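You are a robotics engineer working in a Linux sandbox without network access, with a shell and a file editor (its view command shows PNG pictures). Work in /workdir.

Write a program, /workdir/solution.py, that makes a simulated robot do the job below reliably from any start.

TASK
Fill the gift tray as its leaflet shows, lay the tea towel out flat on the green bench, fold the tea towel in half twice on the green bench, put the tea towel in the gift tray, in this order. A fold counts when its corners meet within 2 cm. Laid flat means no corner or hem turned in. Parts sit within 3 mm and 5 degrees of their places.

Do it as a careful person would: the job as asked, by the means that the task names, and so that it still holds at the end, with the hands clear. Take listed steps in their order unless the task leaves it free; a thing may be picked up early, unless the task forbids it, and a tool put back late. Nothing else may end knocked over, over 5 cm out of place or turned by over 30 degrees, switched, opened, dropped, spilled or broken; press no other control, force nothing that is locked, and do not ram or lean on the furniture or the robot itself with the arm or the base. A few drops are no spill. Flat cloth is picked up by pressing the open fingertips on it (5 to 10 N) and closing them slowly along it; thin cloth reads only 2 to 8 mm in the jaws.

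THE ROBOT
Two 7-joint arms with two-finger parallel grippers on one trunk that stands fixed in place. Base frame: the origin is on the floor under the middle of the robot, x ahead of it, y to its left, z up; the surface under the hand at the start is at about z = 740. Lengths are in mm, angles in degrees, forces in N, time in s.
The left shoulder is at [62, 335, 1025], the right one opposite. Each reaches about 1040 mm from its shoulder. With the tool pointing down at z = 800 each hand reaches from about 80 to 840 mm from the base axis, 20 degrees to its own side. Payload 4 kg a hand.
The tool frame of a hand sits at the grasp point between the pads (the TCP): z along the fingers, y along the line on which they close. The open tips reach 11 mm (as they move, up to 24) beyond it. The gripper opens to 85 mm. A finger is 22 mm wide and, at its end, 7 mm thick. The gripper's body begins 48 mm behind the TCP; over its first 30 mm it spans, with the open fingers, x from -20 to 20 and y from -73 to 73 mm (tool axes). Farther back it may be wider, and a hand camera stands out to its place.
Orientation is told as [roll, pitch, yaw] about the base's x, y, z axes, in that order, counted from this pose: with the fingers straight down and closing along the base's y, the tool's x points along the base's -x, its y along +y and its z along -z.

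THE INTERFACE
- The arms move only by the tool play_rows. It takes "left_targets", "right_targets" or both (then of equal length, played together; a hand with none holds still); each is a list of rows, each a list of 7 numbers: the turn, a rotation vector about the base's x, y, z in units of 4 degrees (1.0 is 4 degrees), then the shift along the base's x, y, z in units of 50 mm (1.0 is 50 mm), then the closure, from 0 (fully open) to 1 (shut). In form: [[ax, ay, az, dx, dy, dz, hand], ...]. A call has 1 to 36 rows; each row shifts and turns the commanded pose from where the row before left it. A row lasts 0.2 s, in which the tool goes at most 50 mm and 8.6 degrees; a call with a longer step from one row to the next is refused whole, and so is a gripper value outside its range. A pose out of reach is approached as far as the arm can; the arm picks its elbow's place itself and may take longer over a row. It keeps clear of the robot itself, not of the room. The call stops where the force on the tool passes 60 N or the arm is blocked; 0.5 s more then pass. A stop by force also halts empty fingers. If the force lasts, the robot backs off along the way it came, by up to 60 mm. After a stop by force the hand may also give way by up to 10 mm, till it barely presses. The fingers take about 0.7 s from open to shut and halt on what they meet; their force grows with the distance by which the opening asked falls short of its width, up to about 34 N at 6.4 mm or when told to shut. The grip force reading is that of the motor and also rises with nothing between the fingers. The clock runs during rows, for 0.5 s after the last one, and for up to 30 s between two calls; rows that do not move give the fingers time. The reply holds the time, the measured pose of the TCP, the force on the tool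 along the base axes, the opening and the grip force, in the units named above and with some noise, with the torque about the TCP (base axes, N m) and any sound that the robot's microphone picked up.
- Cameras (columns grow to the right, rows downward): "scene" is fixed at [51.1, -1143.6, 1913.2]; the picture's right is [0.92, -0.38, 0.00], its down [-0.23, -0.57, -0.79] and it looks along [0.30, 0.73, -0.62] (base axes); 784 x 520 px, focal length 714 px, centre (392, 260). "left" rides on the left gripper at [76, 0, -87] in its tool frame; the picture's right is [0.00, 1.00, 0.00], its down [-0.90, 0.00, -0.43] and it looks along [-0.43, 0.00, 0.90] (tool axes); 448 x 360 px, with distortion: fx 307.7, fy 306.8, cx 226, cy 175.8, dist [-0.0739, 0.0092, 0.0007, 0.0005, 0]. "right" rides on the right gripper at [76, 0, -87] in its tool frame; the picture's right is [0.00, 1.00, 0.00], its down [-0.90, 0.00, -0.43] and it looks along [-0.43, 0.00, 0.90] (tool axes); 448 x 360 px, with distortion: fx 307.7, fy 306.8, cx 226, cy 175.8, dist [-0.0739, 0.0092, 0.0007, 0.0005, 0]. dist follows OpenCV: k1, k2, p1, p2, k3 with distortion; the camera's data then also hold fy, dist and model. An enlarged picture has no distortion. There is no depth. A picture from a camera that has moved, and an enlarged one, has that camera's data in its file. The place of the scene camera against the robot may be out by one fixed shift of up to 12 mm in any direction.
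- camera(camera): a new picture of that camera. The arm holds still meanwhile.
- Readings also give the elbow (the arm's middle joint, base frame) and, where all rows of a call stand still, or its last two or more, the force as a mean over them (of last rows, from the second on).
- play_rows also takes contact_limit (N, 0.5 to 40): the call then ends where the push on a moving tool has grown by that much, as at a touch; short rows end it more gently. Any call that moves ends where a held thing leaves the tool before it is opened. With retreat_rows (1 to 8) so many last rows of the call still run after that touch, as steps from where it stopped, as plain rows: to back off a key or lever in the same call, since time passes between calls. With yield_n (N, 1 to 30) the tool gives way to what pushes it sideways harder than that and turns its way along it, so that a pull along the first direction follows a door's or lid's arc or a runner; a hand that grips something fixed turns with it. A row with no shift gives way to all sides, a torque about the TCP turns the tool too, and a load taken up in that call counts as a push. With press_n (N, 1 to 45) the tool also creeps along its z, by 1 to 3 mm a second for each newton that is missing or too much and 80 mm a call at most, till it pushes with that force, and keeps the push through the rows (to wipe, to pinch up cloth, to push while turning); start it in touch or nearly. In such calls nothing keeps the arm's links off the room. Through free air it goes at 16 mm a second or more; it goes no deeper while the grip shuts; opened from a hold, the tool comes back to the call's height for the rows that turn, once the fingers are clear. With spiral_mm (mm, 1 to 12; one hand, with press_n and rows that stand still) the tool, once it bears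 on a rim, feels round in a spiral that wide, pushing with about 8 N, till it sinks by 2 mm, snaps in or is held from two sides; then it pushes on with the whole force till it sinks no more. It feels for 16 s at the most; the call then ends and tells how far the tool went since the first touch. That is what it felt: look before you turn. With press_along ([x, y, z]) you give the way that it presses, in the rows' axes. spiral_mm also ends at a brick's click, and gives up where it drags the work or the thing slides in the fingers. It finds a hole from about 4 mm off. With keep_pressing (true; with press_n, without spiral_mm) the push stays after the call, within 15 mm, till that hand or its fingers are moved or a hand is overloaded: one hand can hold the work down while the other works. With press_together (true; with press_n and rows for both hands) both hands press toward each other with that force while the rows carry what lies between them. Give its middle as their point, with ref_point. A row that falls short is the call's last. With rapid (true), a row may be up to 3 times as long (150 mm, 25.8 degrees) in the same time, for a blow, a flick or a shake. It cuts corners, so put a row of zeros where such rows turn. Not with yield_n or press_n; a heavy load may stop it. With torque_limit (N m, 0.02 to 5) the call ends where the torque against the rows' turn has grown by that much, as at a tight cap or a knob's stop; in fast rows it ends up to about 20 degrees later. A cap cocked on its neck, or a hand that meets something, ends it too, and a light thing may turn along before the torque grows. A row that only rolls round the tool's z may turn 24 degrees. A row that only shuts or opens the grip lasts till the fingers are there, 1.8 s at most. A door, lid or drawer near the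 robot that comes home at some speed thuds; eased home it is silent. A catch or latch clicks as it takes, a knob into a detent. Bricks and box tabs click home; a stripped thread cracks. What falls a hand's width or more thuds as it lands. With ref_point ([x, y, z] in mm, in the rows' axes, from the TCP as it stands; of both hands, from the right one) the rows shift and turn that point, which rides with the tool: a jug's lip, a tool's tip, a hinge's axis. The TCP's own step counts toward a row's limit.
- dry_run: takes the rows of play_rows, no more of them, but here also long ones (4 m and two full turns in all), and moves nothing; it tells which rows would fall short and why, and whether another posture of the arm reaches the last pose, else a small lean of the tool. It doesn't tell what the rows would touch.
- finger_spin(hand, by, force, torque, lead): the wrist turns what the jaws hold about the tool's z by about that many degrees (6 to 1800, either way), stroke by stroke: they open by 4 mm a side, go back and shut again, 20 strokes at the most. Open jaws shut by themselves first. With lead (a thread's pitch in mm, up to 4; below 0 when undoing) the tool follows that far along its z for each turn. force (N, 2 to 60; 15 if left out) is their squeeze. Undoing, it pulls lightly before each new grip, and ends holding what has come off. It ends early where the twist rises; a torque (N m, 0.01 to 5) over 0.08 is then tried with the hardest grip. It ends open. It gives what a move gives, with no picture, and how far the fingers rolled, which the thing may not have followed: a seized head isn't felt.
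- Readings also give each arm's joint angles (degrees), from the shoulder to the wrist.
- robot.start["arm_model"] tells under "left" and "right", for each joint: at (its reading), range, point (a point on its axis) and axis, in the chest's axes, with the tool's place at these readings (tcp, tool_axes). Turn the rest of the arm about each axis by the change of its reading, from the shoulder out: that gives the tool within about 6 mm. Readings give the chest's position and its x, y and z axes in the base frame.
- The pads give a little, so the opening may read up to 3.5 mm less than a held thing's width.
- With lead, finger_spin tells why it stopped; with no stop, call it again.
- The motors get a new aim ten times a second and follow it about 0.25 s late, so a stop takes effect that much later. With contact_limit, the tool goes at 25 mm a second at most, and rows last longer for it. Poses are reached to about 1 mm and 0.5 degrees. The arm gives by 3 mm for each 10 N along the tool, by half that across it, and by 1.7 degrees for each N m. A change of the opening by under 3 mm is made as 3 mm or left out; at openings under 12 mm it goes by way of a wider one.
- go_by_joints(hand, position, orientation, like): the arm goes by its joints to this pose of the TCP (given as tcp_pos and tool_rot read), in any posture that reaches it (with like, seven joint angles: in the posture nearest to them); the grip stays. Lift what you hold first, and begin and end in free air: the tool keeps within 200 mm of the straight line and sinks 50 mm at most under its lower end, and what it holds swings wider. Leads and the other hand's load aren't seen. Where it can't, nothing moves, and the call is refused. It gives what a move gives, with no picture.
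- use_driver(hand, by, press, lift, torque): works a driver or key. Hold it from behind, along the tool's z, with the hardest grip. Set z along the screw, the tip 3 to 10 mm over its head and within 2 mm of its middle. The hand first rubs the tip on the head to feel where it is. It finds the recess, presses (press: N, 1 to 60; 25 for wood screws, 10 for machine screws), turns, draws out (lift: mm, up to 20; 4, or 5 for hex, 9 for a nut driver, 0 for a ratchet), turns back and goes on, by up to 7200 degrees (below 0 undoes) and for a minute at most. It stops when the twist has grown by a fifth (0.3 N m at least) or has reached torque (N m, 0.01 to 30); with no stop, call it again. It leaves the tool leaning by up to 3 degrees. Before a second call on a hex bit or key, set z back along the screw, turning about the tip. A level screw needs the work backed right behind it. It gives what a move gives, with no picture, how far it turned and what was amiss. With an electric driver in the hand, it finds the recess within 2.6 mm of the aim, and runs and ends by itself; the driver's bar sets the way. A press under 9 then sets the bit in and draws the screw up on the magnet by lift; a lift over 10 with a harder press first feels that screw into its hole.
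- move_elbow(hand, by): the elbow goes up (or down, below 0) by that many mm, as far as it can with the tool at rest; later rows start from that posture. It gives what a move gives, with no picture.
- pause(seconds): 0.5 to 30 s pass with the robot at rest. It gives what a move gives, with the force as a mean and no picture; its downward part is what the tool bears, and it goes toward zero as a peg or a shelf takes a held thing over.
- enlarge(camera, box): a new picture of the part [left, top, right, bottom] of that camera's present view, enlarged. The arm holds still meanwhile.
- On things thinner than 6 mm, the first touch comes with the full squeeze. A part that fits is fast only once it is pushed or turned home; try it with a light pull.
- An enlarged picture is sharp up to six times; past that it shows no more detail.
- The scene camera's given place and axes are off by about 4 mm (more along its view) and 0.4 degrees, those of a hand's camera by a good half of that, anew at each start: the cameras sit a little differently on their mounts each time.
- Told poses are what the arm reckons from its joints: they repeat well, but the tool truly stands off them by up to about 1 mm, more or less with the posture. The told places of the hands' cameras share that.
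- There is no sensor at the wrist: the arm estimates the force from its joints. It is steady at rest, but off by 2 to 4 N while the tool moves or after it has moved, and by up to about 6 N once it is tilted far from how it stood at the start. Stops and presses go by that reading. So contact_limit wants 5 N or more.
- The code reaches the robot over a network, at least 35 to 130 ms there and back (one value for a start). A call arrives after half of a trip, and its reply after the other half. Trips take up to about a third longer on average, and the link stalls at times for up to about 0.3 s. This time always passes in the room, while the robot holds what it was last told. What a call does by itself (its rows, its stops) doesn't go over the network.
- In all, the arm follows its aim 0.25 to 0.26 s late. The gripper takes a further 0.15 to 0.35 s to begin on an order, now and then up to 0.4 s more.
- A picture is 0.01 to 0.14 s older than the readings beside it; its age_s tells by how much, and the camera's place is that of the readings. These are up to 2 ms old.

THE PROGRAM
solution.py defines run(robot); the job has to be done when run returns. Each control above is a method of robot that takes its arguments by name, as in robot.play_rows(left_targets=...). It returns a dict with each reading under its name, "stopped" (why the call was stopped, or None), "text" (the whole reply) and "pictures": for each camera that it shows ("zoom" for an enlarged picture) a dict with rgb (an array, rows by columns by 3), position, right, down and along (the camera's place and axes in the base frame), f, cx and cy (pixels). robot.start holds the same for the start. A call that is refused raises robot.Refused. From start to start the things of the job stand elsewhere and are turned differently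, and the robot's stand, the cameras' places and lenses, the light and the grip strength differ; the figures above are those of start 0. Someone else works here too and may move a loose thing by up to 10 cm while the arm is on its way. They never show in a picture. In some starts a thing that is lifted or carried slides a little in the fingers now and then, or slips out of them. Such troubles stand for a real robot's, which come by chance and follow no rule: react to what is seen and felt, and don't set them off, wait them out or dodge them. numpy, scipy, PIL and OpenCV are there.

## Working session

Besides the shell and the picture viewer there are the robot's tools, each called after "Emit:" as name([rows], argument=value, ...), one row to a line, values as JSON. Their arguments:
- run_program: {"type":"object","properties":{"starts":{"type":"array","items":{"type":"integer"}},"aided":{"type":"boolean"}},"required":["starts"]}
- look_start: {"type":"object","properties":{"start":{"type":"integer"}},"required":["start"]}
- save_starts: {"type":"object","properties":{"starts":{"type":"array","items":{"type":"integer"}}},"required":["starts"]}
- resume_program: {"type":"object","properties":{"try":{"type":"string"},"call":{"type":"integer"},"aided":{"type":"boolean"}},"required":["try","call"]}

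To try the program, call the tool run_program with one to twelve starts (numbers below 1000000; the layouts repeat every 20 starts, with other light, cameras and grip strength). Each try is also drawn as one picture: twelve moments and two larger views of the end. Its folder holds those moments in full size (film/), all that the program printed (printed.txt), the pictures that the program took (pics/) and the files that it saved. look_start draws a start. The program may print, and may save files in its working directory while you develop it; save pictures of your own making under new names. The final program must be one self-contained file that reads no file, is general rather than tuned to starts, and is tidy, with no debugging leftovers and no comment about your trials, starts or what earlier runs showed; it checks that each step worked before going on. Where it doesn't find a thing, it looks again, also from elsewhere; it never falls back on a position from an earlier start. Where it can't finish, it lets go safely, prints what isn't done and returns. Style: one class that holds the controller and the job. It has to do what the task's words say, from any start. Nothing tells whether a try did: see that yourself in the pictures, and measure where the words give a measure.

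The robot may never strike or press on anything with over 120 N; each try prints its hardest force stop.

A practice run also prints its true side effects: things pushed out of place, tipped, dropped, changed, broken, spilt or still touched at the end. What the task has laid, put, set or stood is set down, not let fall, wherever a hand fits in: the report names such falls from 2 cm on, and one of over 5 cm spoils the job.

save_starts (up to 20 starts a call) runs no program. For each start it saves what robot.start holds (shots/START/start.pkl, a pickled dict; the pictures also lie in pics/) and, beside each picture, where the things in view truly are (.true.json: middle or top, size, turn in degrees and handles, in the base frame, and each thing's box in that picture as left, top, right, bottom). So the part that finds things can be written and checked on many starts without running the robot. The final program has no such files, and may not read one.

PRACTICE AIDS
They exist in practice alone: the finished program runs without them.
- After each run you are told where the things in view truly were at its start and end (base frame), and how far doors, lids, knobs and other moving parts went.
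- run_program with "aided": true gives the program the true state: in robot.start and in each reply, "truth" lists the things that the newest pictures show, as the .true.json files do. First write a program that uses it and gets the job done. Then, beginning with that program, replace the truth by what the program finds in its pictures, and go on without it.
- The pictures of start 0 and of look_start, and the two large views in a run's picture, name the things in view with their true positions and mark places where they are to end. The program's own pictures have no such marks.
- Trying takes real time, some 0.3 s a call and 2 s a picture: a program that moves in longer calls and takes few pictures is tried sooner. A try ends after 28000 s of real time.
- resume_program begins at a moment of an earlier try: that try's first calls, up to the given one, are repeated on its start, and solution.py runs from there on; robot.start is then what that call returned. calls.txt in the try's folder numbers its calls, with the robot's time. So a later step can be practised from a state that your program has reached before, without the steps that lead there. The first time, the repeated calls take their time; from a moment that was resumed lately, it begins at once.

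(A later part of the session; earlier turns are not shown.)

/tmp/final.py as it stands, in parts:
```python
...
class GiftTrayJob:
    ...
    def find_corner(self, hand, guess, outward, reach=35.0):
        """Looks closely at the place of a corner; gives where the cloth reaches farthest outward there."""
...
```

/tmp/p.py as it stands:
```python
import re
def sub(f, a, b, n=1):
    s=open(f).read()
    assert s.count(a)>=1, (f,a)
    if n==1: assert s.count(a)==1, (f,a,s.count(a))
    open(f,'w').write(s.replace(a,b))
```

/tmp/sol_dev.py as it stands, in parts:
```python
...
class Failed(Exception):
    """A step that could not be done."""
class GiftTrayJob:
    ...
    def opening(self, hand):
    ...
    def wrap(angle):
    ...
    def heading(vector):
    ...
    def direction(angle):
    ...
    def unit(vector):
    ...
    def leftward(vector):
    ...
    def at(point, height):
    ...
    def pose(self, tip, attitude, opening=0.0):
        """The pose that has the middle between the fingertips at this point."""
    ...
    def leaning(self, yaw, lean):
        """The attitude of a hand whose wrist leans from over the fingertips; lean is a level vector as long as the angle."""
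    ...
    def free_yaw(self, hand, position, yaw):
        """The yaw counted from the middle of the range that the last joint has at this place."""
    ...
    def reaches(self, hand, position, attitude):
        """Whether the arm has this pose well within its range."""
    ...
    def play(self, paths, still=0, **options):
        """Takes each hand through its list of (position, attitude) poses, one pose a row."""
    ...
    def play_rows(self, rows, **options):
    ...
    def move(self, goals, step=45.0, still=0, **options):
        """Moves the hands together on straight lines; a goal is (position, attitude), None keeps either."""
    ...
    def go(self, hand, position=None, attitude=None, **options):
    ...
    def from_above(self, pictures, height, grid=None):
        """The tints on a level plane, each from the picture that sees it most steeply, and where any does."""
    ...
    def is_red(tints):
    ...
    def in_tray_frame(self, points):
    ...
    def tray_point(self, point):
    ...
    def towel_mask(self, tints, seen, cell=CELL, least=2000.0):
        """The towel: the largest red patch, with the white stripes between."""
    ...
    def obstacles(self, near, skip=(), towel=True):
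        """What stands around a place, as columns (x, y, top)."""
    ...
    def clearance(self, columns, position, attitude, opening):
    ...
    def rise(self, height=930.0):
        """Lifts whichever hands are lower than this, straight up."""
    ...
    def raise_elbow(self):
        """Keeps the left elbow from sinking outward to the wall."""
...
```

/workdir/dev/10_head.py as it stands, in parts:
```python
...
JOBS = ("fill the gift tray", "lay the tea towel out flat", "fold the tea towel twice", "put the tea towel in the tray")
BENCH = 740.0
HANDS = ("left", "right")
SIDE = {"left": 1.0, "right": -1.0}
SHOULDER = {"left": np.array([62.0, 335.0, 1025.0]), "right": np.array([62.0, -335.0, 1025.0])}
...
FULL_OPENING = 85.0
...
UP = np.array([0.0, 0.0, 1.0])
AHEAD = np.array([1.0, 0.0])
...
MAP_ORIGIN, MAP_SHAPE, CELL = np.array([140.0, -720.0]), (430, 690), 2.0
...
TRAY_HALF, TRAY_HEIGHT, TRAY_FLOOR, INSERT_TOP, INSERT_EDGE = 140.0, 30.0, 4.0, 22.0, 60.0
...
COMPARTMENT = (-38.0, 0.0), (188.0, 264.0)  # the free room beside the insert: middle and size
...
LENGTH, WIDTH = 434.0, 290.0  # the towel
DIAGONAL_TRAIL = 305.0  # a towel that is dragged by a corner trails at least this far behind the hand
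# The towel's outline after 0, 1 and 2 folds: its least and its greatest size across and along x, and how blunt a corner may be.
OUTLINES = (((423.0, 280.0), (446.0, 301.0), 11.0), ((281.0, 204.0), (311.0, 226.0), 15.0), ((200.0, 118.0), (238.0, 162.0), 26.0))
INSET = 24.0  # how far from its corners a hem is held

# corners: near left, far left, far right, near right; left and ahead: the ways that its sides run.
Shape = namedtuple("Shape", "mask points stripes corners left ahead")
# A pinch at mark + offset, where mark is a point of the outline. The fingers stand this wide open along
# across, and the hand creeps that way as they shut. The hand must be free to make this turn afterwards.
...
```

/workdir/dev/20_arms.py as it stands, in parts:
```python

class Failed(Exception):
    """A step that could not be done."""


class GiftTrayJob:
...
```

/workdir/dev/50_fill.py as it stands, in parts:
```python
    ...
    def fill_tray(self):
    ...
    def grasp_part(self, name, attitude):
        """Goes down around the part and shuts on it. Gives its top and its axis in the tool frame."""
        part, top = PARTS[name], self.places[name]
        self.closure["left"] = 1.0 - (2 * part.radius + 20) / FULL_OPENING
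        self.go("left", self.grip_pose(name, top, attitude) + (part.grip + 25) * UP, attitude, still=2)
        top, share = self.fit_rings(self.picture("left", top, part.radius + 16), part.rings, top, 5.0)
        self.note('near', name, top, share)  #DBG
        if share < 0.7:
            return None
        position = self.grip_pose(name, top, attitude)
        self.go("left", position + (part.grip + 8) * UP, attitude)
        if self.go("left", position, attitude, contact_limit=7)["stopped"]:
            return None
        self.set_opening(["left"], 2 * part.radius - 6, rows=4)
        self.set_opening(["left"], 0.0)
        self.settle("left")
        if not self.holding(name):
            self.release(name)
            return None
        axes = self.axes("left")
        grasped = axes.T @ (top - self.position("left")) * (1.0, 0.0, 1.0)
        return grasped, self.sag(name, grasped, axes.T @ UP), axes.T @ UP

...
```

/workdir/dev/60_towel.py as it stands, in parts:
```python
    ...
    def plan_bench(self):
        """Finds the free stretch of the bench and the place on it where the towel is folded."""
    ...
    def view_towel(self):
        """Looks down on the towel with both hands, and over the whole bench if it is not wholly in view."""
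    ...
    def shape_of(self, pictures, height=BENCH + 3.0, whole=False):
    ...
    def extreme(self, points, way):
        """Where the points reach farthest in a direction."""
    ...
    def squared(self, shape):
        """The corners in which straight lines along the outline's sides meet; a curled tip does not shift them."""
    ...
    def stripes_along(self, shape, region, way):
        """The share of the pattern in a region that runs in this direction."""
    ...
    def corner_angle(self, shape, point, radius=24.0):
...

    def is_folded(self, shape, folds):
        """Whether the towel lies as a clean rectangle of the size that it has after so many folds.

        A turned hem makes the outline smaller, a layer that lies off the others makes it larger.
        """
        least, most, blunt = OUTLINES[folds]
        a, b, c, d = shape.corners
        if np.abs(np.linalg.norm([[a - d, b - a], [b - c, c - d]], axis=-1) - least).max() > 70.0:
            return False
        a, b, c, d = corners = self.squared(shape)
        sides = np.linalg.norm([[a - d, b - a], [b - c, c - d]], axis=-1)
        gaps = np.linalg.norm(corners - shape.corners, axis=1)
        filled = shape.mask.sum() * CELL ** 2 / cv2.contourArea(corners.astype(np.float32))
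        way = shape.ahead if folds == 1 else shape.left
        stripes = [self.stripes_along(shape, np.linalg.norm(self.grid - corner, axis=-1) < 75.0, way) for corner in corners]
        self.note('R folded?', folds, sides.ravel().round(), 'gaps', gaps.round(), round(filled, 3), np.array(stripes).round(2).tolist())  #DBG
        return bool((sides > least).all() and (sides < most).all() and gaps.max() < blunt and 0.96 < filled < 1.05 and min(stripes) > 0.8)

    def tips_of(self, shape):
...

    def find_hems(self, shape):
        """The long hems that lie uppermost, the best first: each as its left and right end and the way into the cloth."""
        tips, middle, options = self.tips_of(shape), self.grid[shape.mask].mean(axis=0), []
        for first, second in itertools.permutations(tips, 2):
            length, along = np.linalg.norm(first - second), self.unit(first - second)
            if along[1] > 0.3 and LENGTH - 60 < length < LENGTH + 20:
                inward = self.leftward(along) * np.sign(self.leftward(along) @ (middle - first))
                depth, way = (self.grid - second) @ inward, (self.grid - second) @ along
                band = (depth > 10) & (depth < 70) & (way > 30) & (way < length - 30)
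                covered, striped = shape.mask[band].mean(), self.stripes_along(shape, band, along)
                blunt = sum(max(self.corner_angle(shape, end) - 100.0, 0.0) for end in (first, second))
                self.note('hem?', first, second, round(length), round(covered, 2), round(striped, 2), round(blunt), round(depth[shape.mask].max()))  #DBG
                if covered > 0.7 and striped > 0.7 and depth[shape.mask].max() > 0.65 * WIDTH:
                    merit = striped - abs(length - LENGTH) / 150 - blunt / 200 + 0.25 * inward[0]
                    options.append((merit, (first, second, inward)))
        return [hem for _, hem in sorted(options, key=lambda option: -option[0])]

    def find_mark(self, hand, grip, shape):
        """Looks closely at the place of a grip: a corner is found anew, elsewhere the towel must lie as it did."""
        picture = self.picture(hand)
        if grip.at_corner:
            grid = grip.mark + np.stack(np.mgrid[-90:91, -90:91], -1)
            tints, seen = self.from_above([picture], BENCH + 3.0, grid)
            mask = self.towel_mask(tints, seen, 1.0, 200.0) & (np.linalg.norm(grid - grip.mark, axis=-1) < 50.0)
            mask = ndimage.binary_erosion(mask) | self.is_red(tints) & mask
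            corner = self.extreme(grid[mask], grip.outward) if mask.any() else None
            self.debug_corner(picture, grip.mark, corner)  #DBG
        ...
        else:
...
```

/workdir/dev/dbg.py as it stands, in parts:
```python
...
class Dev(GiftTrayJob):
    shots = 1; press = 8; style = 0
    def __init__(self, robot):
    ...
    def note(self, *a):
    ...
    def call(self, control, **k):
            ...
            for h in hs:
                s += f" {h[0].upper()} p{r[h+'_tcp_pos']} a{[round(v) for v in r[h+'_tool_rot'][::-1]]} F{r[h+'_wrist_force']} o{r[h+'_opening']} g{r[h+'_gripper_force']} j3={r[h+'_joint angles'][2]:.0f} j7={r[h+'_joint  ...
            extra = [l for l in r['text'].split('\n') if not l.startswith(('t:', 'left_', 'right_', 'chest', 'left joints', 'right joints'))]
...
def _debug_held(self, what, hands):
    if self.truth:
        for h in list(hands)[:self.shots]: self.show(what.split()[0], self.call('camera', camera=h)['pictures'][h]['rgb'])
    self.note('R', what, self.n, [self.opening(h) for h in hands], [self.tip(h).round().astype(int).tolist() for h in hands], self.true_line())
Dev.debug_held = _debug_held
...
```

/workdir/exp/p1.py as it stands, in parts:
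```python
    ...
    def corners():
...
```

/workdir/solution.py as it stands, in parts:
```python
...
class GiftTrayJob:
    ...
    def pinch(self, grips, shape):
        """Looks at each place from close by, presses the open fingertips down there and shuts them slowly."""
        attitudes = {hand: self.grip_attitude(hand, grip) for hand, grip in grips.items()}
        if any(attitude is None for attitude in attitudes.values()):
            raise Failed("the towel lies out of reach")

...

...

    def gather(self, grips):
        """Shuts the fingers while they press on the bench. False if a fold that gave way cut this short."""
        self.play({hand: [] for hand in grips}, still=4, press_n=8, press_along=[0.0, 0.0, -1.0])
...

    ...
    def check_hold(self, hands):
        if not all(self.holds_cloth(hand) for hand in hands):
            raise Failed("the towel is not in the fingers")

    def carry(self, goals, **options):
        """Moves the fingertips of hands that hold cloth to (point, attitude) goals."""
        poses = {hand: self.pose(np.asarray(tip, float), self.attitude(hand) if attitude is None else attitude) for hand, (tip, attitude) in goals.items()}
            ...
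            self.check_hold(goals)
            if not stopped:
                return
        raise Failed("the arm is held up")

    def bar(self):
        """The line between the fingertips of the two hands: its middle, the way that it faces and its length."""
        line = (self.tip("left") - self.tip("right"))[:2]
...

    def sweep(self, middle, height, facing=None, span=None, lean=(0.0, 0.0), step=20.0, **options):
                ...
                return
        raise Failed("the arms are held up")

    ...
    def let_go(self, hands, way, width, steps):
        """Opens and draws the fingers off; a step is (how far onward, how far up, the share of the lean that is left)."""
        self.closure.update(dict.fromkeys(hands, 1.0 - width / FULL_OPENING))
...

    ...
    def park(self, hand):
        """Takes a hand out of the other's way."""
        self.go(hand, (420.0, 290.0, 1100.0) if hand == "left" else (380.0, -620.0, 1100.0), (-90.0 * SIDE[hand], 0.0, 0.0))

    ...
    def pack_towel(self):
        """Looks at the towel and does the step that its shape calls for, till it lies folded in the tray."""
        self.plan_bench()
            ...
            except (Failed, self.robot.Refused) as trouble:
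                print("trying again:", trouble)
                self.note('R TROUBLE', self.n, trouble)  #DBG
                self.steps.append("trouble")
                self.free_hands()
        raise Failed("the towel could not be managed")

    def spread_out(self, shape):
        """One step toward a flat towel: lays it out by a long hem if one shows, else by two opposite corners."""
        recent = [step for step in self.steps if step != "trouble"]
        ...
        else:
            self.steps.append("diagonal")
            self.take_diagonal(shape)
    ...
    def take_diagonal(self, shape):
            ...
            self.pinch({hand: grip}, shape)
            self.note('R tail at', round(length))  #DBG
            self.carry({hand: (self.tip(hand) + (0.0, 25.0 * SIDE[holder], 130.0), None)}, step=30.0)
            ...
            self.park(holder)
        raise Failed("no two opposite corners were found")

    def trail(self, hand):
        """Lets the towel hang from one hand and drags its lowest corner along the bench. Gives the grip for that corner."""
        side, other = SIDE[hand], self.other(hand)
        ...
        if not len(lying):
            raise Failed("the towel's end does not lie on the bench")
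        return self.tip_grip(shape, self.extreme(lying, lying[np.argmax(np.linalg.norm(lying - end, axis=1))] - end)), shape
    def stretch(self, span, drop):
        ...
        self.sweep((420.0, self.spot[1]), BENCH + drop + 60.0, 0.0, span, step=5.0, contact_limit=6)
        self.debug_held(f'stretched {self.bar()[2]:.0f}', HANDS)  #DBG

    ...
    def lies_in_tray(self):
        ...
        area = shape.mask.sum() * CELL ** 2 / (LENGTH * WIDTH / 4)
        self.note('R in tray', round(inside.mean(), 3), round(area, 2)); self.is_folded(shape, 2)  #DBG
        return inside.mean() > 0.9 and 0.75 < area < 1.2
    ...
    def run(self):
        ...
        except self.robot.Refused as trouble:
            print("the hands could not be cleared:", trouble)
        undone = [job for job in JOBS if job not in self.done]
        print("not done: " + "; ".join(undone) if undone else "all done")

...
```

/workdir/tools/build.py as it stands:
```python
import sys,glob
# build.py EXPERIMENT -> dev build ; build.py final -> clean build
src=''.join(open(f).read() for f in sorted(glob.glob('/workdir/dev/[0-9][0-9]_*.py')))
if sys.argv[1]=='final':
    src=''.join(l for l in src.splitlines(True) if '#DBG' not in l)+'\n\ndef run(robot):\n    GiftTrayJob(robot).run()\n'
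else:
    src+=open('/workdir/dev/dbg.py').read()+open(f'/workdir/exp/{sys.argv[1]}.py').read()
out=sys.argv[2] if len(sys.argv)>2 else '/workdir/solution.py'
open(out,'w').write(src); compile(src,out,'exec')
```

View /workdir/view/a.png

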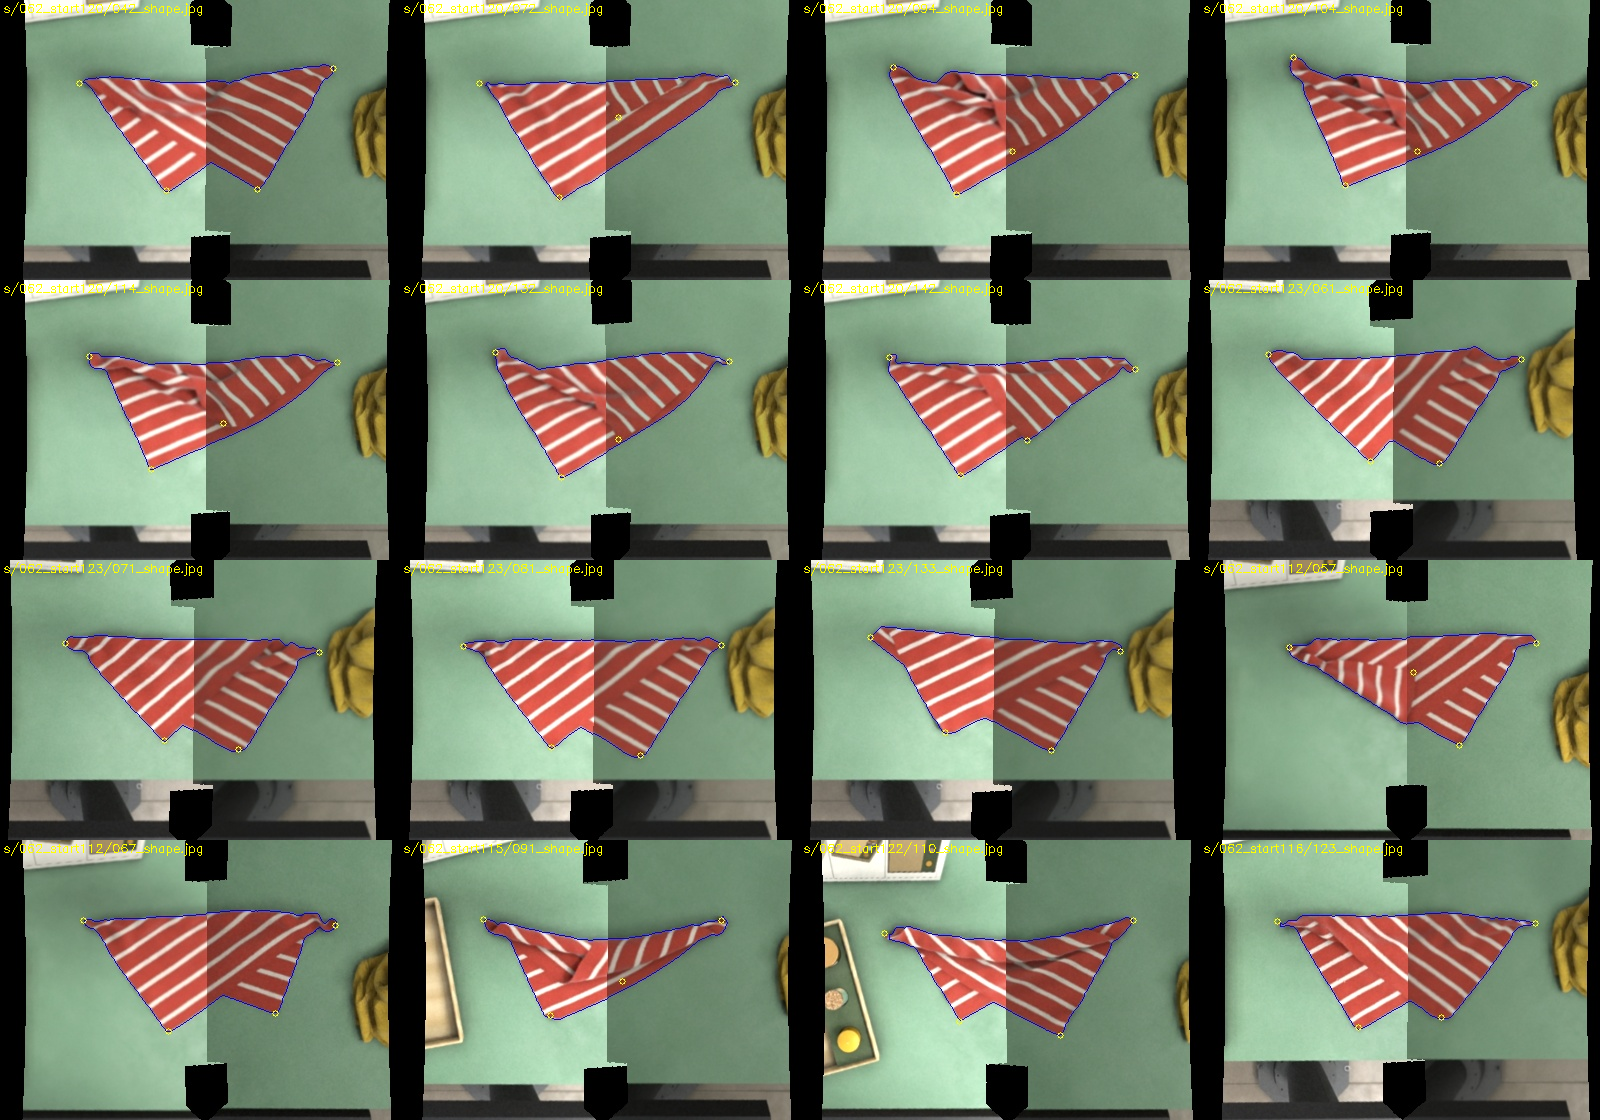

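```bash
cd /workdir && cp dev/70_cloth.py /tmp/70_ridge.py && cp dev/60_towel.py /tmp/60_ridge.py && mkdir -p old && cp /tmp/70_ridge.py /tmp/60_ridge.py old/ && cat > dev/70_cloth.py <<'E'

    # ------------------------------------------------------------------ handling cloth

    def tip_grip(self, shape, tip):
        """A grip across a tip of the outline, with a finger on the bench on either side of it."""
        inward = self.unit(self.grid[shape.mask & (np.linalg.norm(self.grid - tip, axis=-1) < 45.0)].mean(axis=0) - tip)
        return Grip(tip, -inward, INSET, self.leftward(inward), 0)

    def hem_grips(self, first, second, inward, inset=INSET):
        """Grips at the left and the right end of a hem."""
        along = self.unit(first - second)
        return {hand: Grip(end, side * along, inset, inward, 1) for (hand, side), end in zip(SIDE.items(), (first, second))}

    @staticmethod
    def grip_width(grip):
        return 40.0 if grip.layers else 64.0

    @staticmethod
    def grip_point(grip, depth=10.0):
        """Where the hand comes down; on a hem it is this far into the cloth."""
        return grip.corner - grip.inset * grip.outward + (depth * grip.across if grip.layers else 0.0)

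    def room_at(self, hand, tip, attitude, opening):
        """The room around a hand with its fingertips at this point; none if it is out of reach."""
        position, attitude = self.pose(tip, attitude, opening)
        return self.clearance(self.obstacles(tip, towel=False), position, attitude, opening) * self.reaches(hand, position, attitude)

    def grip_attitude(self, hand, grip, turn=0.0):
        """The attitude for a grip that leaves room for the hand and for a later turn, or None; the camera is outward if it may be."""
        tip, options = self.at(self.grip_point(grip), BENCH + 6.0), [(-np.inf, None)]
        for side, tilt in itertools.product((1.0, -1.0), (0.0, 12.0, -12.0, 24.0, -24.0)):
            yaw = self.heading(grip.across) - 90.0 * side
            attitude = np.array([yaw, tilt, 2.5 * grip.layers * side])
            room = self.room_at(hand, tip, attitude, self.grip_width(grip))
            if room > 1.0 and tip[0] > self.front + 10.0 and abs(self.free_yaw(hand, tip, yaw) + turn) < 160.0:
                options.append((min(room, 8.0) - 0.3 * abs(tilt) - 3.0 * self.direction(yaw) @ grip.outward, attitude))
        return max(options, key=lambda option: option[0])[1]

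    def steepest_lean(self, tips, yaws, way, most=45.0):
        """How far the hands can lean this way with their fingertips at these points."""
        return next((lean for lean in np.arange(most, 0.0, -3.0)
                     if all(self.room_at(hand, tip, self.leaning(yaws[hand], lean * way), 20.0) > 5.0 for hand, tip in tips.items())), 0.0)

    def pinch(self, grips, turn=0.0):
        """Looks at each place from close by, presses the open fingertips down there and shuts them slowly."""
        attitudes = {hand: self.grip_attitude(hand, grip, turn) for hand, grip in grips.items()}
        if any(attitude is None for attitude in attitudes.values()):
            raise Failed("the towel lies out of reach")

        def poses(height):
            return {hand: self.pose(self.at(self.grip_point(grip), height), attitudes[hand], self.grip_width(grip)) for hand, grip in grips.items()}

        self.closure.update(dict.fromkeys(grips, 0.0))
        self.move({hand: (self.at(pose[0], max(self.position(hand)[2] - 150.0, 900.0)), pose[1]) for hand, pose in poses(850.0).items()})
        self.move(poses(850.0), still=2)
        grips = {hand: self.find_corner(hand, grip) for hand, grip in grips.items()}
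        self.closure.update({hand: 1.0 - self.grip_width(grip) / FULL_OPENING for hand, grip in grips.items()})
        self.move(poses(BENCH + 35.0), step=25.0, still=1)
        self.move(poses(BENCH + 4.0 + max(grip.layers for grip in grips.values())), step=12.0)
        for _ in range(4):
            if self.gather(grips):
                break
        self.debug_held('pinched', grips)  #DBG
        self.check_hold(grips)

    def gather(self, grips):
        """Shuts the fingers while they press on the bench. False if a fold that gave way cut this short."""
        self.play({hand: [] for hand in grips}, still=4, press_n=8, press_along=[0.0, 0.0, -1.0])
        rows = {}
        for hand, grip in grips.items():
            start = min(self.opening(hand), self.grip_width(grip))
            widths = np.r_[np.linspace(start, min(start, 8.0), 8)[1:], np.zeros(3)]
            creeps = -np.diff(widths, prepend=start) * (0.25 if grip.layers else 0.0)
            rows[hand] = [[0.0, 0.0, 0.0, *(creep * grip.across / 50.0), 0.0, 1.0 - width / FULL_OPENING] for creep, width in zip(creeps, widths)]
            self.closure[hand] = 1.0
        if self.play_rows(rows, press_n=8, press_along=[0.0, 0.0, -1.0])["stopped"]:
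            return False
        for _ in range(3):
            loose = [hand for hand in grips if self.state[hand + "_gripper_force"] < 9.0 and self.opening(hand) > 3.5]
            if loose:
                before = [(self.opening(h), self.state[h + "_gripper_force"]) for h in loose]  #DBG
                self.play_rows({hand: [[0.0] * 6 + [1.0 - (self.opening(hand) + 4.0) / FULL_OPENING]] + [[0.0] * 6 + [1.0]] * 4 for hand in loose})
                self.note('R again', before, [(self.opening(h), self.state[h + "_gripper_force"]) for h in loose])  #DBG
        return True

    def holds_cloth(self, hand):
        return self.closure[hand] == 1.0 and 0.5 < self.opening(hand) < 25.0

    def check_hold(self, hands):
        if not all(self.holds_cloth(hand) for hand in hands):
            raise Failed("the towel is not in the fingers")

    def carry(self, goals, **options):
        """Moves the fingertips of hands that hold cloth to (point, attitude) goals."""
        poses = {hand: self.pose(np.asarray(tip, float), self.attitude(hand) if attitude is None else attitude) for hand, (tip, attitude) in goals.items()}
        for _ in range(4):
            stopped = self.move(poses, **options)["stopped"]
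            self.check_hold(goals)
            if not stopped:
                return
        raise Failed("the arm is held up")

    def bar(self):
        """The line between the fingertips of the two hands: its middle, the way that it faces and its length."""
        line = (self.tip("left") - self.tip("right"))[:2]
        return (self.tip("left") + self.tip("right"))[:2] / 2, self.heading(line) - 90.0, np.linalg.norm(line)

    def sweep(self, middle, height, facing=None, span=None, lean=0.0, step=20.0, **options):
        """Moves the two hands as if they held the ends of a bar; they lean away from the robot."""
        for _ in range(4):
            here, faces, length = self.bar()
            turn = 0.0 if facing is None else self.wrap(facing - faces)
            starts = {hand: np.array([*here, self.tip(hand)[2], 0.0, length, *self.upright(hand)[1]]) for hand in HANDS}
            goal = np.array([*middle, height, turn, span or length, lean, 0.0])
            change = np.max([np.abs(goal - start) for start in starts.values()], axis=0)
            count = int(np.ceil(max((np.linalg.norm(change[:3]) + change[4] / 2) / step, (change[3] + np.linalg.norm(change[5:])) / 5.0, 1.0)))
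            paths = {hand: [self.pose(row[:3] + self.at(side * row[4] / 2 * self.direction(faces + row[3] + 90.0), 0.0),
                                      self.leaning(self.upright(hand)[0] + row[3], row[5:]))
                            for row in np.linspace(starts[hand], goal, count + 1)[1:]] for hand, side in SIDE.items()}
            stopped = self.play(paths, **options)["stopped"]
            self.check_hold(HANDS)
            if not stopped or "contact_limit" in options:
                return
        raise Failed("the arms are held up")

    def lay_out(self, span, drop, near, lean):
        """Pulls the held points apart, lets the towel down in front of the bench and draws it up over the edge till it ends at x = near."""
        (middle, _, length), y = self.bar(), self.spot[1]
        self.sweep(middle, 900.0, span=min(length, span) - 15.0, step=30.0)
        self.sweep((420.0, y), BENCH + drop + 60.0, 0.0, step=30.0)
        self.sweep((420.0, y), BENCH + drop + 60.0, 0.0, span, step=5.0, contact_limit=6)
        self.debug_held(f'stretched {self.bar()[2]:.0f}', [])  #DBG
        self.sweep((self.front - 40.0, y), BENCH + drop + 30.0, 0.0, lean=25.0, step=25.0, still=2)
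        self.sweep((self.front - 40.0, y), BENCH + drop - 40.0, 0.0, lean=25.0)
        self.sweep((self.front + 0.4 * drop, y), BENCH + 0.45 * drop, lean=20.0)
        self.sweep((near + drop - 35.0, y), BENCH + 28.0, lean=lean)
        self.sweep((near + drop, y), BENCH + 8.0, lean=lean, step=12.0, still=1)

    def let_go(self, hands, way, width, steps):
        """Opens and draws the fingers off; a step is (how far onward, how far up, the share of the lean that is left)."""
        self.closure.update(dict.fromkeys(hands, 1.0 - width / FULL_OPENING))
        self.play({hand: [self.pose(self.tip(hand) + self.at(on * way, up), self.leaning(self.upright(hand)[0], share * self.upright(hand)[1]))
                          for on, up, share in steps] for hand in hands})

    def stroke_off(self, hands, way, onward=45.0):
        """Lets go of a hem and strokes it over, so that it falls onward."""
        self.let_go(hands, way, 14.0, [(0, 1, 1.0), (0, 2, 1.0), (0, 3, 1.0), (0, 4, 1.0)])
        self.let_go(hands, way, 20.0, [(part * onward, up, share) for part, up, share in (
            (0.15, 3, 0.95), (0.3, 7, 0.85), (0.55, 13, 0.75), (0.8, 23, 0.65), (1.0, 40, 0.5), (1.0, 65, 0.35))])

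    def smooth(self, corners, floor):
        """Strokes out to corners with the shut fingertips and presses them flat; each hand has a corner and its way outward."""
        self.closure.update(dict.fromkeys(corners, 1.0))
        attitudes = {hand: self.leaning(self.upright(hand)[0], np.clip((370.0 - corner[0]) / 5.0, 0.0, 25.0) * AHEAD) for hand, (corner, _) in corners.items()}
        for inside, height, step in ((34.0, 60.0, 40.0), (34.0, 11.0, 20.0), (7.0, 4.0, 9.0)):
            self.move({hand: self.pose(self.at(corner - inside * way, floor + height), attitudes[hand]) for hand, (corner, way) in corners.items()}, step=step)
        self.play({hand: [] for hand in corners}, still=4, press_n=8, press_along=[0.0, 0.0, -1.0])
        self.move({hand: (self.position(hand) + 60.0 * UP, None) for hand in corners}, step=25.0)

    def set_down(self, hands, point):
        """Draws held cloth down to a point of the bench and lets go."""
        by = self.at(point, BENCH + 25.0) - np.mean([self.tip(hand) for hand in hands], axis=0)
        self.move({hand: (self.position(hand) + by, None) for hand in hands}, step=30.0)
        self.let_go(hands, AHEAD, 45.0, [(0, 0, 1.0), (0, 0, 1.0), (0, 0, 1.0), (0, 20, 1.0), (0, 50, 1.0), (0, 90, 1.0)])

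    def free_hands(self):
        """Sets cloth that is still held down on the free part of the bench and lifts the hands."""
        hands = [hand for hand in HANDS if self.holds_cloth(hand)]
        middle = np.mean([self.tip(hand) for hand in hands or HANDS], axis=0)
        if hands and middle[2] > BENCH + 45.0:
            if len(hands) == 1:
                self.park(self.other(hands[0]))
            by = self.at(self.spot - (50.0, 0.0) - middle[:2], 0.0)
            self.move({hand: (self.position(hand) + by, None) for hand in hands}, step=30.0)
            self.set_down(hands, self.spot + (110.0, 0.0))
        elif hands:
            self.stroke_off(hands, AHEAD, 0.0)
        self.rise(900.0)

    def park(self, hand):
        """Takes a hand out of the other's way."""
        self.go(hand, self.at(self.position(hand), max(self.position(hand)[2], 900.0)))
        self.go(hand, (420.0, 290.0, 1100.0) if hand == "left" else (380.0, -620.0, 1100.0), (-90.0 * SIDE[hand], 0.0, 0.0))

    # ------------------------------------------------------------------ the towel's steps

    def pack_towel(self):
        """Looks at the towel and does the step that its shape calls for, till it lies folded in the tray."""
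        self.plan_bench()
        folds, refolds = -1, 0
        for _ in range(45):
            try:
                shape = self.view_towel()
                if folds < 0 and self.steps[-1:] == ["hem"] and self.is_folded(shape, 0, 20.0):
                    self.smooth_towel(shape)
                    continue
                reached = next((count for count in (folds + 1, folds) if 0 <= count <= 2 and self.is_folded(shape, count)), -1)
                refolds = refolds + 1 if reached == folds else 0
                folds = reached if refolds < 4 else -1
                self.done[1:] = JOBS[1:1 + (folds > -1) + (folds > 1)]
                self.note('R STATE', self.n, round(self.state['t']), 'folds', folds, self.steps[-3:])  #DBG
                if (self.fold_first, self.fold_second, self.put_in_tray, self.spread_out)[folds](shape):
                    return
            except (Failed, self.robot.Refused) as trouble:
                print("trying again:", trouble)
                self.note('R TROUBLE', self.n, trouble)  #DBG
                self.steps.append("trouble")
                self.free_hands()
        raise Failed("the towel could not be managed")

    def spread_out(self, shape):
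        """One step toward a flat towel: lays it out by a long hem if one shows, else by two opposite corners."""
        hems = self.find_hems(shape) if "diagonal" in self.steps[-14:] else []
        grips = [self.hem_grips(*hem) for hem in hems]
        grips = [pair for pair in grips if all(self.grip_attitude(hand, grip) is not None for hand, grip in pair.items())]
        if grips:
            self.note('R way', 0, 'near' if grips[0]['left'].across[0] > 0 else 'far')  #DBG
            self.steps.append("hem")
            self.pinch(grips[self.steps[-3:].count("trouble") % len(grips)])
            self.lay_out(LENGTH - 2 * INSET, WIDTH - FLAP, self.spot[0] - WIDTH / 2, 26.0)
            self.stroke_off(HANDS, AHEAD)
        else:
            self.steps.append("diagonal")
            self.take_diagonal(shape)
            self.lay_out(np.hypot(LENGTH, WIDTH) - 2 * INSET - 15.0, WIDTH - 65.0, self.spot[0] - WIDTH / 2 + 10.0, 0.0)
            self.let_go(HANDS, AHEAD, 38.0, [(0, 0, 1.0), (0, 1, 1.0), (0, 2, 1.0), (0, 3, 1.0), (4, 10, 1.0), (12, 25, 1.0), (20, 45, 1.0), (20, 70, 1.0)])

    def take_diagonal(self, shape):
        """Passes the towel from hand to hand by its trailing corner till the two hold opposite corners."""
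        tips = self.best_tips(shape, self.grid[shape.mask].mean(axis=0))
        grips = [(hand, self.tip_grip(shape, tip)) for tip in tips for hand in HANDS[::-1]]
        usable = [(hand, grip) for hand, grip in grips if self.grip_attitude(hand, grip) is not None]
        if not usable:
            raise Failed("the towel lies out of reach")
        hand, grip = usable[self.steps[-6:].count("trouble") % len(usable)]
        self.park(self.other(hand))
        for enough in (DIAGONAL_TRAIL, DIAGONAL_TRAIL, DIAGONAL_TRAIL, 240.0, 240.0):
            self.pinch({hand: grip})
            self.carry({hand: (self.at(self.tip(hand), 900.0), None)}, step=35.0)
            holder, hand, grip = hand, self.other(hand), self.trail(hand)
            self.note('R tail at', round(np.linalg.norm(grip.corner - self.tip(holder)[:2])))  #DBG
            if np.linalg.norm(grip.corner - self.tip(holder)[:2]) > enough:
                self.pinch({hand: grip})
                self.carry({hand: (self.tip(hand) + (0.0, 25.0 * SIDE[holder], 130.0), None)}, step=30.0)
                return
            self.set_down([holder], self.tip(holder)[:2] + (100.0, -60.0 * SIDE[holder]))
            self.park(holder)
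        raise Failed("no two opposite corners were found")

    def trail(self, hand):
        """Lets the towel hang from one hand and drags its lowest corner along the bench. Gives the grip for that corner."""
        side, other = SIDE[hand], self.other(hand)
        start, end = (self.zone[0] + 85.0, self.zone[1] - 25.0) if hand == "left" else (self.zone[1] - 85.0, self.zone[0] + 15.0)
        start, end = np.array([self.spot[0] - 20.0, start]), np.array([self.spot[0] - 10.0, end])
        reach, yaw = SHOULDER[hand][:2] - start, -90.0 * side
        lean = np.clip(0.15 * (np.linalg.norm(reach) - 480.0), 12.0, 50.0)
        self.carry({hand: (self.at(self.spot, 1200.0), self.leaning(yaw, 25.0 * self.unit(reach)))}, step=40.0)
        self.carry({hand: (self.at(start, 1255.0), self.leaning(yaw, lean * self.unit(reach)))}, step=30.0, still=3)
        self.carry({hand: (self.at(end, 1000.0), (yaw, 0.0, 0.0))}, step=26.0)
        self.closure[other] = 0.0
        self.go(other, (450.0, end[1] - 400.0 * side, 1080.0), (-yaw, 8.0, 0.0), still=2)
        shape = self.shape_of([self.picture(other)])
        tips = [tip for tip in self.best_tips(shape, end) if (end[1] - tip[1]) * side > 60.0] if shape else []
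        grips = [grip for grip in (self.tip_grip(shape, tip) for tip in tips) if self.grip_attitude(other, grip) is not None]
        if not grips:
            raise Failed("the towel's end does not lie on the bench")
        return grips[0]

    def smooth_towel(self, shape):
        """Presses the four corners of the spread towel flat."""
        self.steps.append("smooth")
        self.note('R STATE', self.n, round(self.state['t']), 'folds', 's', self.steps[-3:])  #DBG
        a, b, c, d = self.squared(shape)
        for left, right, end in ((a, d, -shape.ahead), (b, c, shape.ahead)):
            self.smooth({"left": (left, self.unit(end + shape.left)), "right": (right, self.unit(end - shape.left))}, BENCH + LAYER)

    def fold_first(self, shape):
        """Lays the near long hem on the far one, after drawing the towel nearer to give the hands room to lean."""
        a, b, c, d = self.squared(shape)
        inset = (14.0, 24.0)[self.style % 2]
        draw = np.clip(min(a[0], d[0]) + WIDTH / 2 - self.front - 50.0, 0.0, min(a[0], d[0]) - 205.0) * (self.style % 3 < 2)
        mates = self.fold(self.hem_grips(a, d, self.leftward(self.unit(d - a)), inset), self.hem_grips(b, c, self.leftward(self.unit(b - c)), inset), draw)
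        self.smooth({hand: (mate.corner, self.unit(mate.outward - mate.across)) for hand, mate in mates.items()}, BENCH + 2 * LAYER)

    def fold_second(self, shape):
        """Lays the right end on the left one."""
        a, b, c, d = self.squared(shape)
        inset = (48.0, 72.0)[self.style % 2]
        near, far = self.unit(c - d), self.unit(b - a)
        mate = self.fold({"right": Grip(c, near, inset, self.leftward(near), 2)}, {"right": Grip(b, far, inset, -self.leftward(far), 2)})["right"]
        self.smooth({"right": (mate.corner, self.unit(mate.outward - mate.across))}, BENCH + 4 * LAYER)

    def fold(self, grips, mates, draw=0.0):
        """Takes a hem, carries it over in an arch and lays it on the opposite one. Gives the mates where they were seen."""
        self.steps.append("fold")
        if len(grips) == 1:
            self.park("left")
        self.pinch(grips)
        grip, mate = grips["right"], mates["right"]
        way, floor = -mate.across, BENCH + 2 * grip.layers * LAYER
        yaws = {hand: self.upright(hand)[0] + self.wrap(self.heading(way) - self.heading(grip.across)) for hand in grips}
        span = self.bar()[2]
        if draw > 10.0:
            self.carry({hand: (self.at(self.tip(hand)[:2] - draw * way, BENCH + 40.0), self.leaning(yaws[hand], 26.0 * way)) for hand in grips}, step=14.0)
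            mates = {hand: each._replace(corner=each.corner - (draw + 5.0) * way) for hand, each in mates.items()}
        starts = {hand: self.tip(hand)[:2] for hand in grips}

        def goals():
            points = {hand: self.grip_point(each, FLAP) for hand, each in mates.items()}
            spare = max(np.linalg.norm(points["left"] - points["right"]) - span, 0.0) if len(points) == 2 else 0.0
            return {hand: point - spare / 2 * mates[hand].outward for hand, point in points.items()}

        def arch(share, rise, lean, **options):
            self.carry({hand: (self.at(starts[hand] + share * (goal - starts[hand]), floor + 7.0 + rise * np.linalg.norm(goal - starts[hand]) / 2),
                               self.leaning(yaws[hand], lean * way)) for hand, goal in goals().items()}, **options)

        arch(0.25, 0.55, 15.0 * (draw > 10.0), step=18.0)
        arch(0.5, 0.78, 0.0, step=18.0)
        arch(0.75, 0.55, 0.0, step=18.0, still=2)
        mates = {hand: self.find_corner(hand, each) for hand, each in mates.items()}
        lean = self.steepest_lean({hand: self.at(goal, floor + 7.0) for hand, goal in goals().items()}, yaws, way)
        arch(0.9, 0.25, lean, step=14.0)
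        arch(1.0, 0.0, lean, step=9.0, still=1)
        self.debug_held(f'down lean {lean:.0f} mates {[m.corner.round().tolist() for m in mates.values()]}', grips)  #DBG
        self.stroke_off(grips, way)
        self.debug_held('free', grips)  #DBG
        return mates

    def put_in_tray(self, shape):
        """Takes the packet by the end at which all its layers lie open, and lays it down in the free room like a card."""
        self.steps.append("tray")
        a, b, _, _ = self.squared(shape)
        grip = Grip(b, self.unit(b - a), (48.0, 72.0)[self.style // 3], -self.leftward(self.unit(b - a)), 4)
        way = self.direction(self.tray[2] + 90.0)
        way *= np.sign(way[0])
        turn = self.wrap(self.heading(-way) - self.heading(grip.across))
        self.park("right")
        self.pinch({"left": grip}, turn - 45.0)
        length, yaw, floor = LENGTH / 2 - FLAP, self.upright("left")[0] + turn, BENCH + TRAY_FLOOR
        corner = self.tray_point(COMPARTMENT[0]) + (LENGTH / 4 - 4.0) * way - WIDTH / 4 * self.leftward(way)
        end = corner - FLAP * way + grip.inset * self.leftward(way)

        def swing(foot, outward, angle, level, attitude=None):
            point = self.at(foot + length * np.cos(np.radians(angle)) * outward, level + (length - 8.0) * np.sin(np.radians(angle)))
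            self.carry({"left": (point, attitude)}, step=20.0)

        foot, upright = self.tip("left")[:2] + length * grip.across, (self.upright("left")[0], 0.0, 0.0)
        for angle in (30.0, 65.0):
            swing(foot, -grip.across, angle, BENCH, upright)
        self.carry({"left": (self.at(foot - 50.0 * grip.across, BENCH + length + 105.0), None)}, step=25.0)
        self.debug_held('packet', ['left'])  #DBG
        foot = end - length * way
        lean = self.steepest_lean({"left": self.at(end, floor + 14.0)}, {"left": yaw}, way, 30.0)
        self.carry({"left": (self.at(foot + 100.0 * way, BENCH + length + 105.0), (yaw, 0.0, 0.0))}, step=25.0)
        self.raise_elbow()
        self.carry({"left": (self.at(foot, floor + length + 25.0), self.leaning(yaw, 12.0 * way))}, step=20.0, still=3)
        for angle in (78.0, 55.0, 32.0, 14.0):
            swing(foot, way, angle, floor + 6.0, self.leaning(yaw, min(lean, 90.0 - angle) * way))
        self.carry({"left": (self.at(end, floor + 14.0), self.leaning(yaw, lean * way))}, step=10.0, still=1)
        self.debug_held(f'down lean {lean:.0f}', ['left'])  #DBG
        self.stroke_off(["left"], way, 22.0)
        self.debug_held('free', ['left'])  #DBG
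        self.smooth({"left": (corner, self.unit(way - self.leftward(way)))}, floor + 4 * LAYER)
        return self.lies_in_tray()

    def lies_in_tray(self):
        middle = self.tray_point(COMPARTMENT[0])
        self.closure["left"] = 0.0
        self.go("left", self.at(middle + (0.0, -10.0), 1000.0), (90.0, 0.0, 0.0), still=2)
        shape = self.shape_of([self.picture("left")], BENCH + 10.0)
        if shape is None:
            return False
        inside = (np.abs(self.in_tray_frame(self.grid[shape.mask]) - COMPARTMENT[0]) < np.array(COMPARTMENT[1]) / 2 + 12.0).all(axis=1)
        area = shape.mask.sum() * CELL ** 2 / (LENGTH * WIDTH / 4)
        self.note('R in tray', round(inside.mean(), 3), round(area, 2))  #DBG
        return inside.mean() > 0.9 and 0.75 < area < 1.2

    # ------------------------------------------------------------------ the job

    def run(self):
        try:
            self.fill_tray()
            self.done.append(JOBS[0])
            self.pack_towel()
            self.done = list(JOBS)
        except (Failed, self.robot.Refused) as trouble:
            print("stopped:", trouble)
        try:
            self.free_hands()
            self.rise(1000.0)
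        except self.robot.Refused as trouble:
            print("the hands could not be cleared:", trouble)
        undone = [job for job in JOBS if job not in self.done]
        print("not done: " + "; ".join(undone) if undone else "all done")
E
cat > /tmp/e1.py <<'E'
exec(open('/tmp/p.py').read())
f='dev/10_head.py'
sub(f,"((281.0, 204.0), (311.0, 226.0), 15.0)","((423.0, 130.0), (450.0, 162.0), 15.0)")
sub(f,'INSET = 24.0  # how far from its corners a hem is held\n','INSET = 24.0  # how far from a corner the towel is held\nFLAP = 25.0  # how much of a hem turns up between the fingers\nLAYER = 2.0  # the cloth\'s thickness\n')
s=open(f).read(); i=s.index('# A pinch at mark'); k=s.index('\n\n\nclass Failed')
s=s[:i]+'''# A pinch this far in from a corner, with the fingers closing along across. On a hem of so many layers, across
# points into the cloth and one finger starts on the bench; with no layers the corner's tip lies between the fingers.
Grip = namedtuple("Grip", "corner outward inset across layers")'''+s[k:]
open(f,'w').write(s)
f='dev/60_towel.py'
sub(f,"def is_folded(self, shape, folds):","def is_folded(self, shape, folds, slack=0.0):")
sub(f,"        way = shape.ahead if folds == 1 else shape.left\n","")
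sub(f,"< 75.0, way) for corner","< 75.0, shape.left) for corner")
sub(f,"gaps.max() < blunt and","gaps.max() < blunt + slack and")
sub(f,'''    def find_hems(self''','''    def best_tips(self, shape, point):
        """The outline's tips, those first that are far from a point and as sharp as a corner."""
        return sorted(self.tips_of(shape), key=lambda tip: 1.5 * max(self.corner_angle(shape, tip) - 100.0, 0.0) - np.linalg.norm(tip - point))

    def find_hems(self''')
sub(f,"LENGTH - 60 < length","LENGTH - 90 < length")
sub(f,"""                covered, striped = shape.mask[band].mean(), self.stripes_along(shape, band, along)
""","""                covered, striped = shape.mask[band].mean(), self.stripes_along(shape, band, along)
                clear_end = max(self.stripes_along(shape, band & part, along) for part in (way < 130, way > length - 130))
""")
sub(f,"if covered > 0.7 and striped > 0.7 and","if covered > 0.7 and (striped > 0.7 or clear_end > 0.85 and blunt < 30.0) and")
sub(f,"round(striped, 2), round(blunt)","round(striped, 2), round(clear_end, 2), round(blunt)")
s=open(f).read(); i=s.index('    def find_mark')
s=s[:i]+'''    def find_corner(self, hand, grip):
        """The grip with its corner seen anew from close by; on a hem it is where the lines of the two edges meet."""
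        picture = self.picture(hand)
        grid = grip.corner + np.stack(np.mgrid[-90:91, -90:91], -1)
        tints, seen = self.from_above([picture], BENCH + 1.0 + LAYER * max(grip.layers, 1), grid)
        mask = self.towel_mask(tints, seen, 1.0, 200.0) & (np.linalg.norm(grid - grip.corner, axis=-1) < 55.0)
        points = grid[ndimage.binary_erosion(mask) | self.is_red(tints) & mask] - grip.corner
        shift = self.extreme(points, grip.outward) if len(points) else np.full(2, np.inf)
        if grip.layers and len(points):
            depth, out = points @ grip.across, points @ grip.outward
            end = out[depth < depth.min() + 32.0].max()
            shift = end * grip.outward + depth[np.abs(end - out - 30.0) < 20.0].min(initial=99.0) * grip.across
        self.debug_corner(picture, grip.corner, grip.corner + shift if len(points) else None)  #DBG
        if np.linalg.norm(shift) > 35.0:
            raise Failed("the towel was moved")
        return grip._replace(corner=grip.corner + shift)
'''
open(f,'w').write(s)
f='dev/dbg.py'
sub(f,"[self.opening(h) for h in hands], [self.tip(h).round().astype(int).tolist() for h in hands]","[self.opening(h) for h in hands], [self.tip(h).round().astype(int).tolist() for h in hands]")
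sub(f,"for h in list(hands)[:self.shots]: self.show","for h in list(hands)[:self.shots if what.split()[0] in ('down','free','packet') or self.steps[-1:] != ['diagonal'] else 0]: self.show")
sub(f,"shots = 1;","shots = 2;")
E
python3 /tmp/e1.py; cat exp/m5.py; sed -n 1,60p dev/50_fill.py
```

```text
def experiment(j):
    j.refind(); j.plan_bench()
    j.fold_first(j.view_towel())
    shape=j.view_towel(); j.is_folded(shape,1); j.note('R HALF',j.n)
    j.fold_second(shape)
    shape=j.view_towel(); j.is_folded(shape,2); j.note('R PACKET',j.n)
    j.put_in_tray(shape)

    # ------------------------------------------------------------------ filling the tray

    def fill_tray(self):
        self.take_stock()
        for name, well, under in STEPS:
            for _ in range(5):
                if self.fit_part(name, well, under):
                    break
                self.take_stock()
            else:
                raise Failed(f"the {name} is not in its place")

    def take_stock(self):
        """Finds the tray and the parts that are still to be put in."""
        pictures = self.survey()
        if self.tray is None:
            raise Failed("the gift tray was not found")
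        for name, well, _ in STEPS:
            if name in self.placed:
                self.places[name][:2] = self.tray_point(WELLS[well][0])
            else:
                self.places.pop(name, None)
                top = self.spot_part(name, pictures)
                if top is not None:
                    self.places[name] = top
        self.note('stock', self.tray, self.places)  #DBG

    def plan_part(self, name, goal, under):
        """The attitudes for picking a part up and for setting it down; they share one tilt."""
        part, plans = PARTS[name], []
        tip = self.tip_length(2 * part.radius)
        for tilt in (0.0, -8.0, -15.0):
            put = self.best_attitude("left", goal - part.grip * UP, tip, 2 * part.radius + 10, [tilt], (name, under))
            if put[1] is not None:
                pick = self.best_attitude("left", self.places[name] - part.grip * UP, tip, 2 * part.radius + 20, [tilt], (name,), put[1][0])
                plans.append((min(pick[0], put[0]) + 0.1 * (pick[0] + put[0]), pick[1], put[1]))
                if plans[-1][0] > 13.0:
                    break
        merit, pick, put = max(plans + [(-np.inf, None, None)], key=lambda plan: plan[0])
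        self.note('plan', name, plans)  #DBG
        if pick is None:
            raise Failed(f"the {name} is out of reach")
        return pick, put

    def grip_pose(self, name, top, attitude):
        """Where the TCP stands when the hand holds a part whose top is at this point."""
        part = PARTS[name]
        lowest = 11.0 * abs(np.sin(np.radians(attitude[1])))
        return top - (part.grip - lowest) * UP - self.tip_length(2 * part.radius) * self.axes_of(attitude)[:, 2]

    def fit_part(self, name, well, under):
        """Takes one part to its place. False when it has to be looked for again."""
        part = PARTS[name]
        if name not in self.places:
            return False
        goal = self.at(self.tray_point(WELLS[well][0]), BENCH + SEAT[name] + part.height)
        for _ in range(3):
            plan = self.approach_part(name, goal, under)
            if plan is None:Traceback (most recent call last):
  File "/tmp/e1.py", line 5, in <module>
    s=open(f).read(); i=s.index('# A pinch at mark'); k=s.index('\n\n\nclass Failed')
                                                        ~~~~~~~^^^^^^^^^^^^^^^^^^^^^^
ValueError: substring not found
```

```bash
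cd /workdir && tail -8 dev/10_head.py | cat -A | cut -c1-100 | tail -6; python3 - <<'E'
s=open('/tmp/e1.py').read()
L=s.split('\n')
L=[l for l in L if not l.startswith('sub(f,"((281.0') and not l.startswith("sub(f,'INSET = 24")]
s='\n'.join(L).replace("k=s.index('\\n\\n\\nclass Failed')","k=s.index('defaults=(0.0,))')+len('defaults=(0.0,))')")
open('/tmp/e1.py','w').write(s)
E
python3 /tmp/e1.py; python3 tools/build.py m5;  python3 tools/check.py | grep -v 'unused local'; tail -14 dev/10_head.py
```

```text
$
# corners: near left, far left, far right, near right; left and ahead: the ways that its sides run.$
Shape = namedtuple("Shape", "mask points stripes corners left ahead")$
# A pinch at mark + offset, where mark is a point of the outline. The fingers stand this wide open a
# across, and the hand creeps that way as they shut. The hand must be free to make this turn afterwa
Grip = namedtuple("Grip", "mark outward offset across width creep at_corner turn", defaults=(0.0,))$
undefined attrs {'style', 'shots'}
unused methods {'run'}
unused attrs {'variant'}
unused globals {'json'}

LENGTH, WIDTH = 434.0, 290.0  # the towel
DIAGONAL_TRAIL = 305.0  # a towel that is dragged by a corner trails at least this far behind the hand
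# The towel's outline after 0, 1 and 2 folds: its least and its greatest size across and along x, and how blunt a corner may be.
OUTLINES = (((423.0, 280.0), (446.0, 301.0), 11.0), ((423.0, 130.0), (450.0, 162.0), 15.0), ((200.0, 118.0), (238.0, 162.0), 26.0))
INSET = 24.0  # how far from a corner the towel is held
FLAP = 25.0  # how much of a hem turns up between the fingers
LAYER = 2.0  # the cloth's thickness

# corners: near left, far left, far right, near right; left and ahead: the ways that its sides run.
Shape = namedtuple("Shape", "mask points stripes corners left ahead")
# A pinch this far in from a corner, with the fingers closing along across. On a hem of so many layers, across
# points into the cloth and one finger starts on the bench; with no layers the corner's tip lies between the fingers.
Grip = namedtuple("Grip", "corner outward inset across layers")
```

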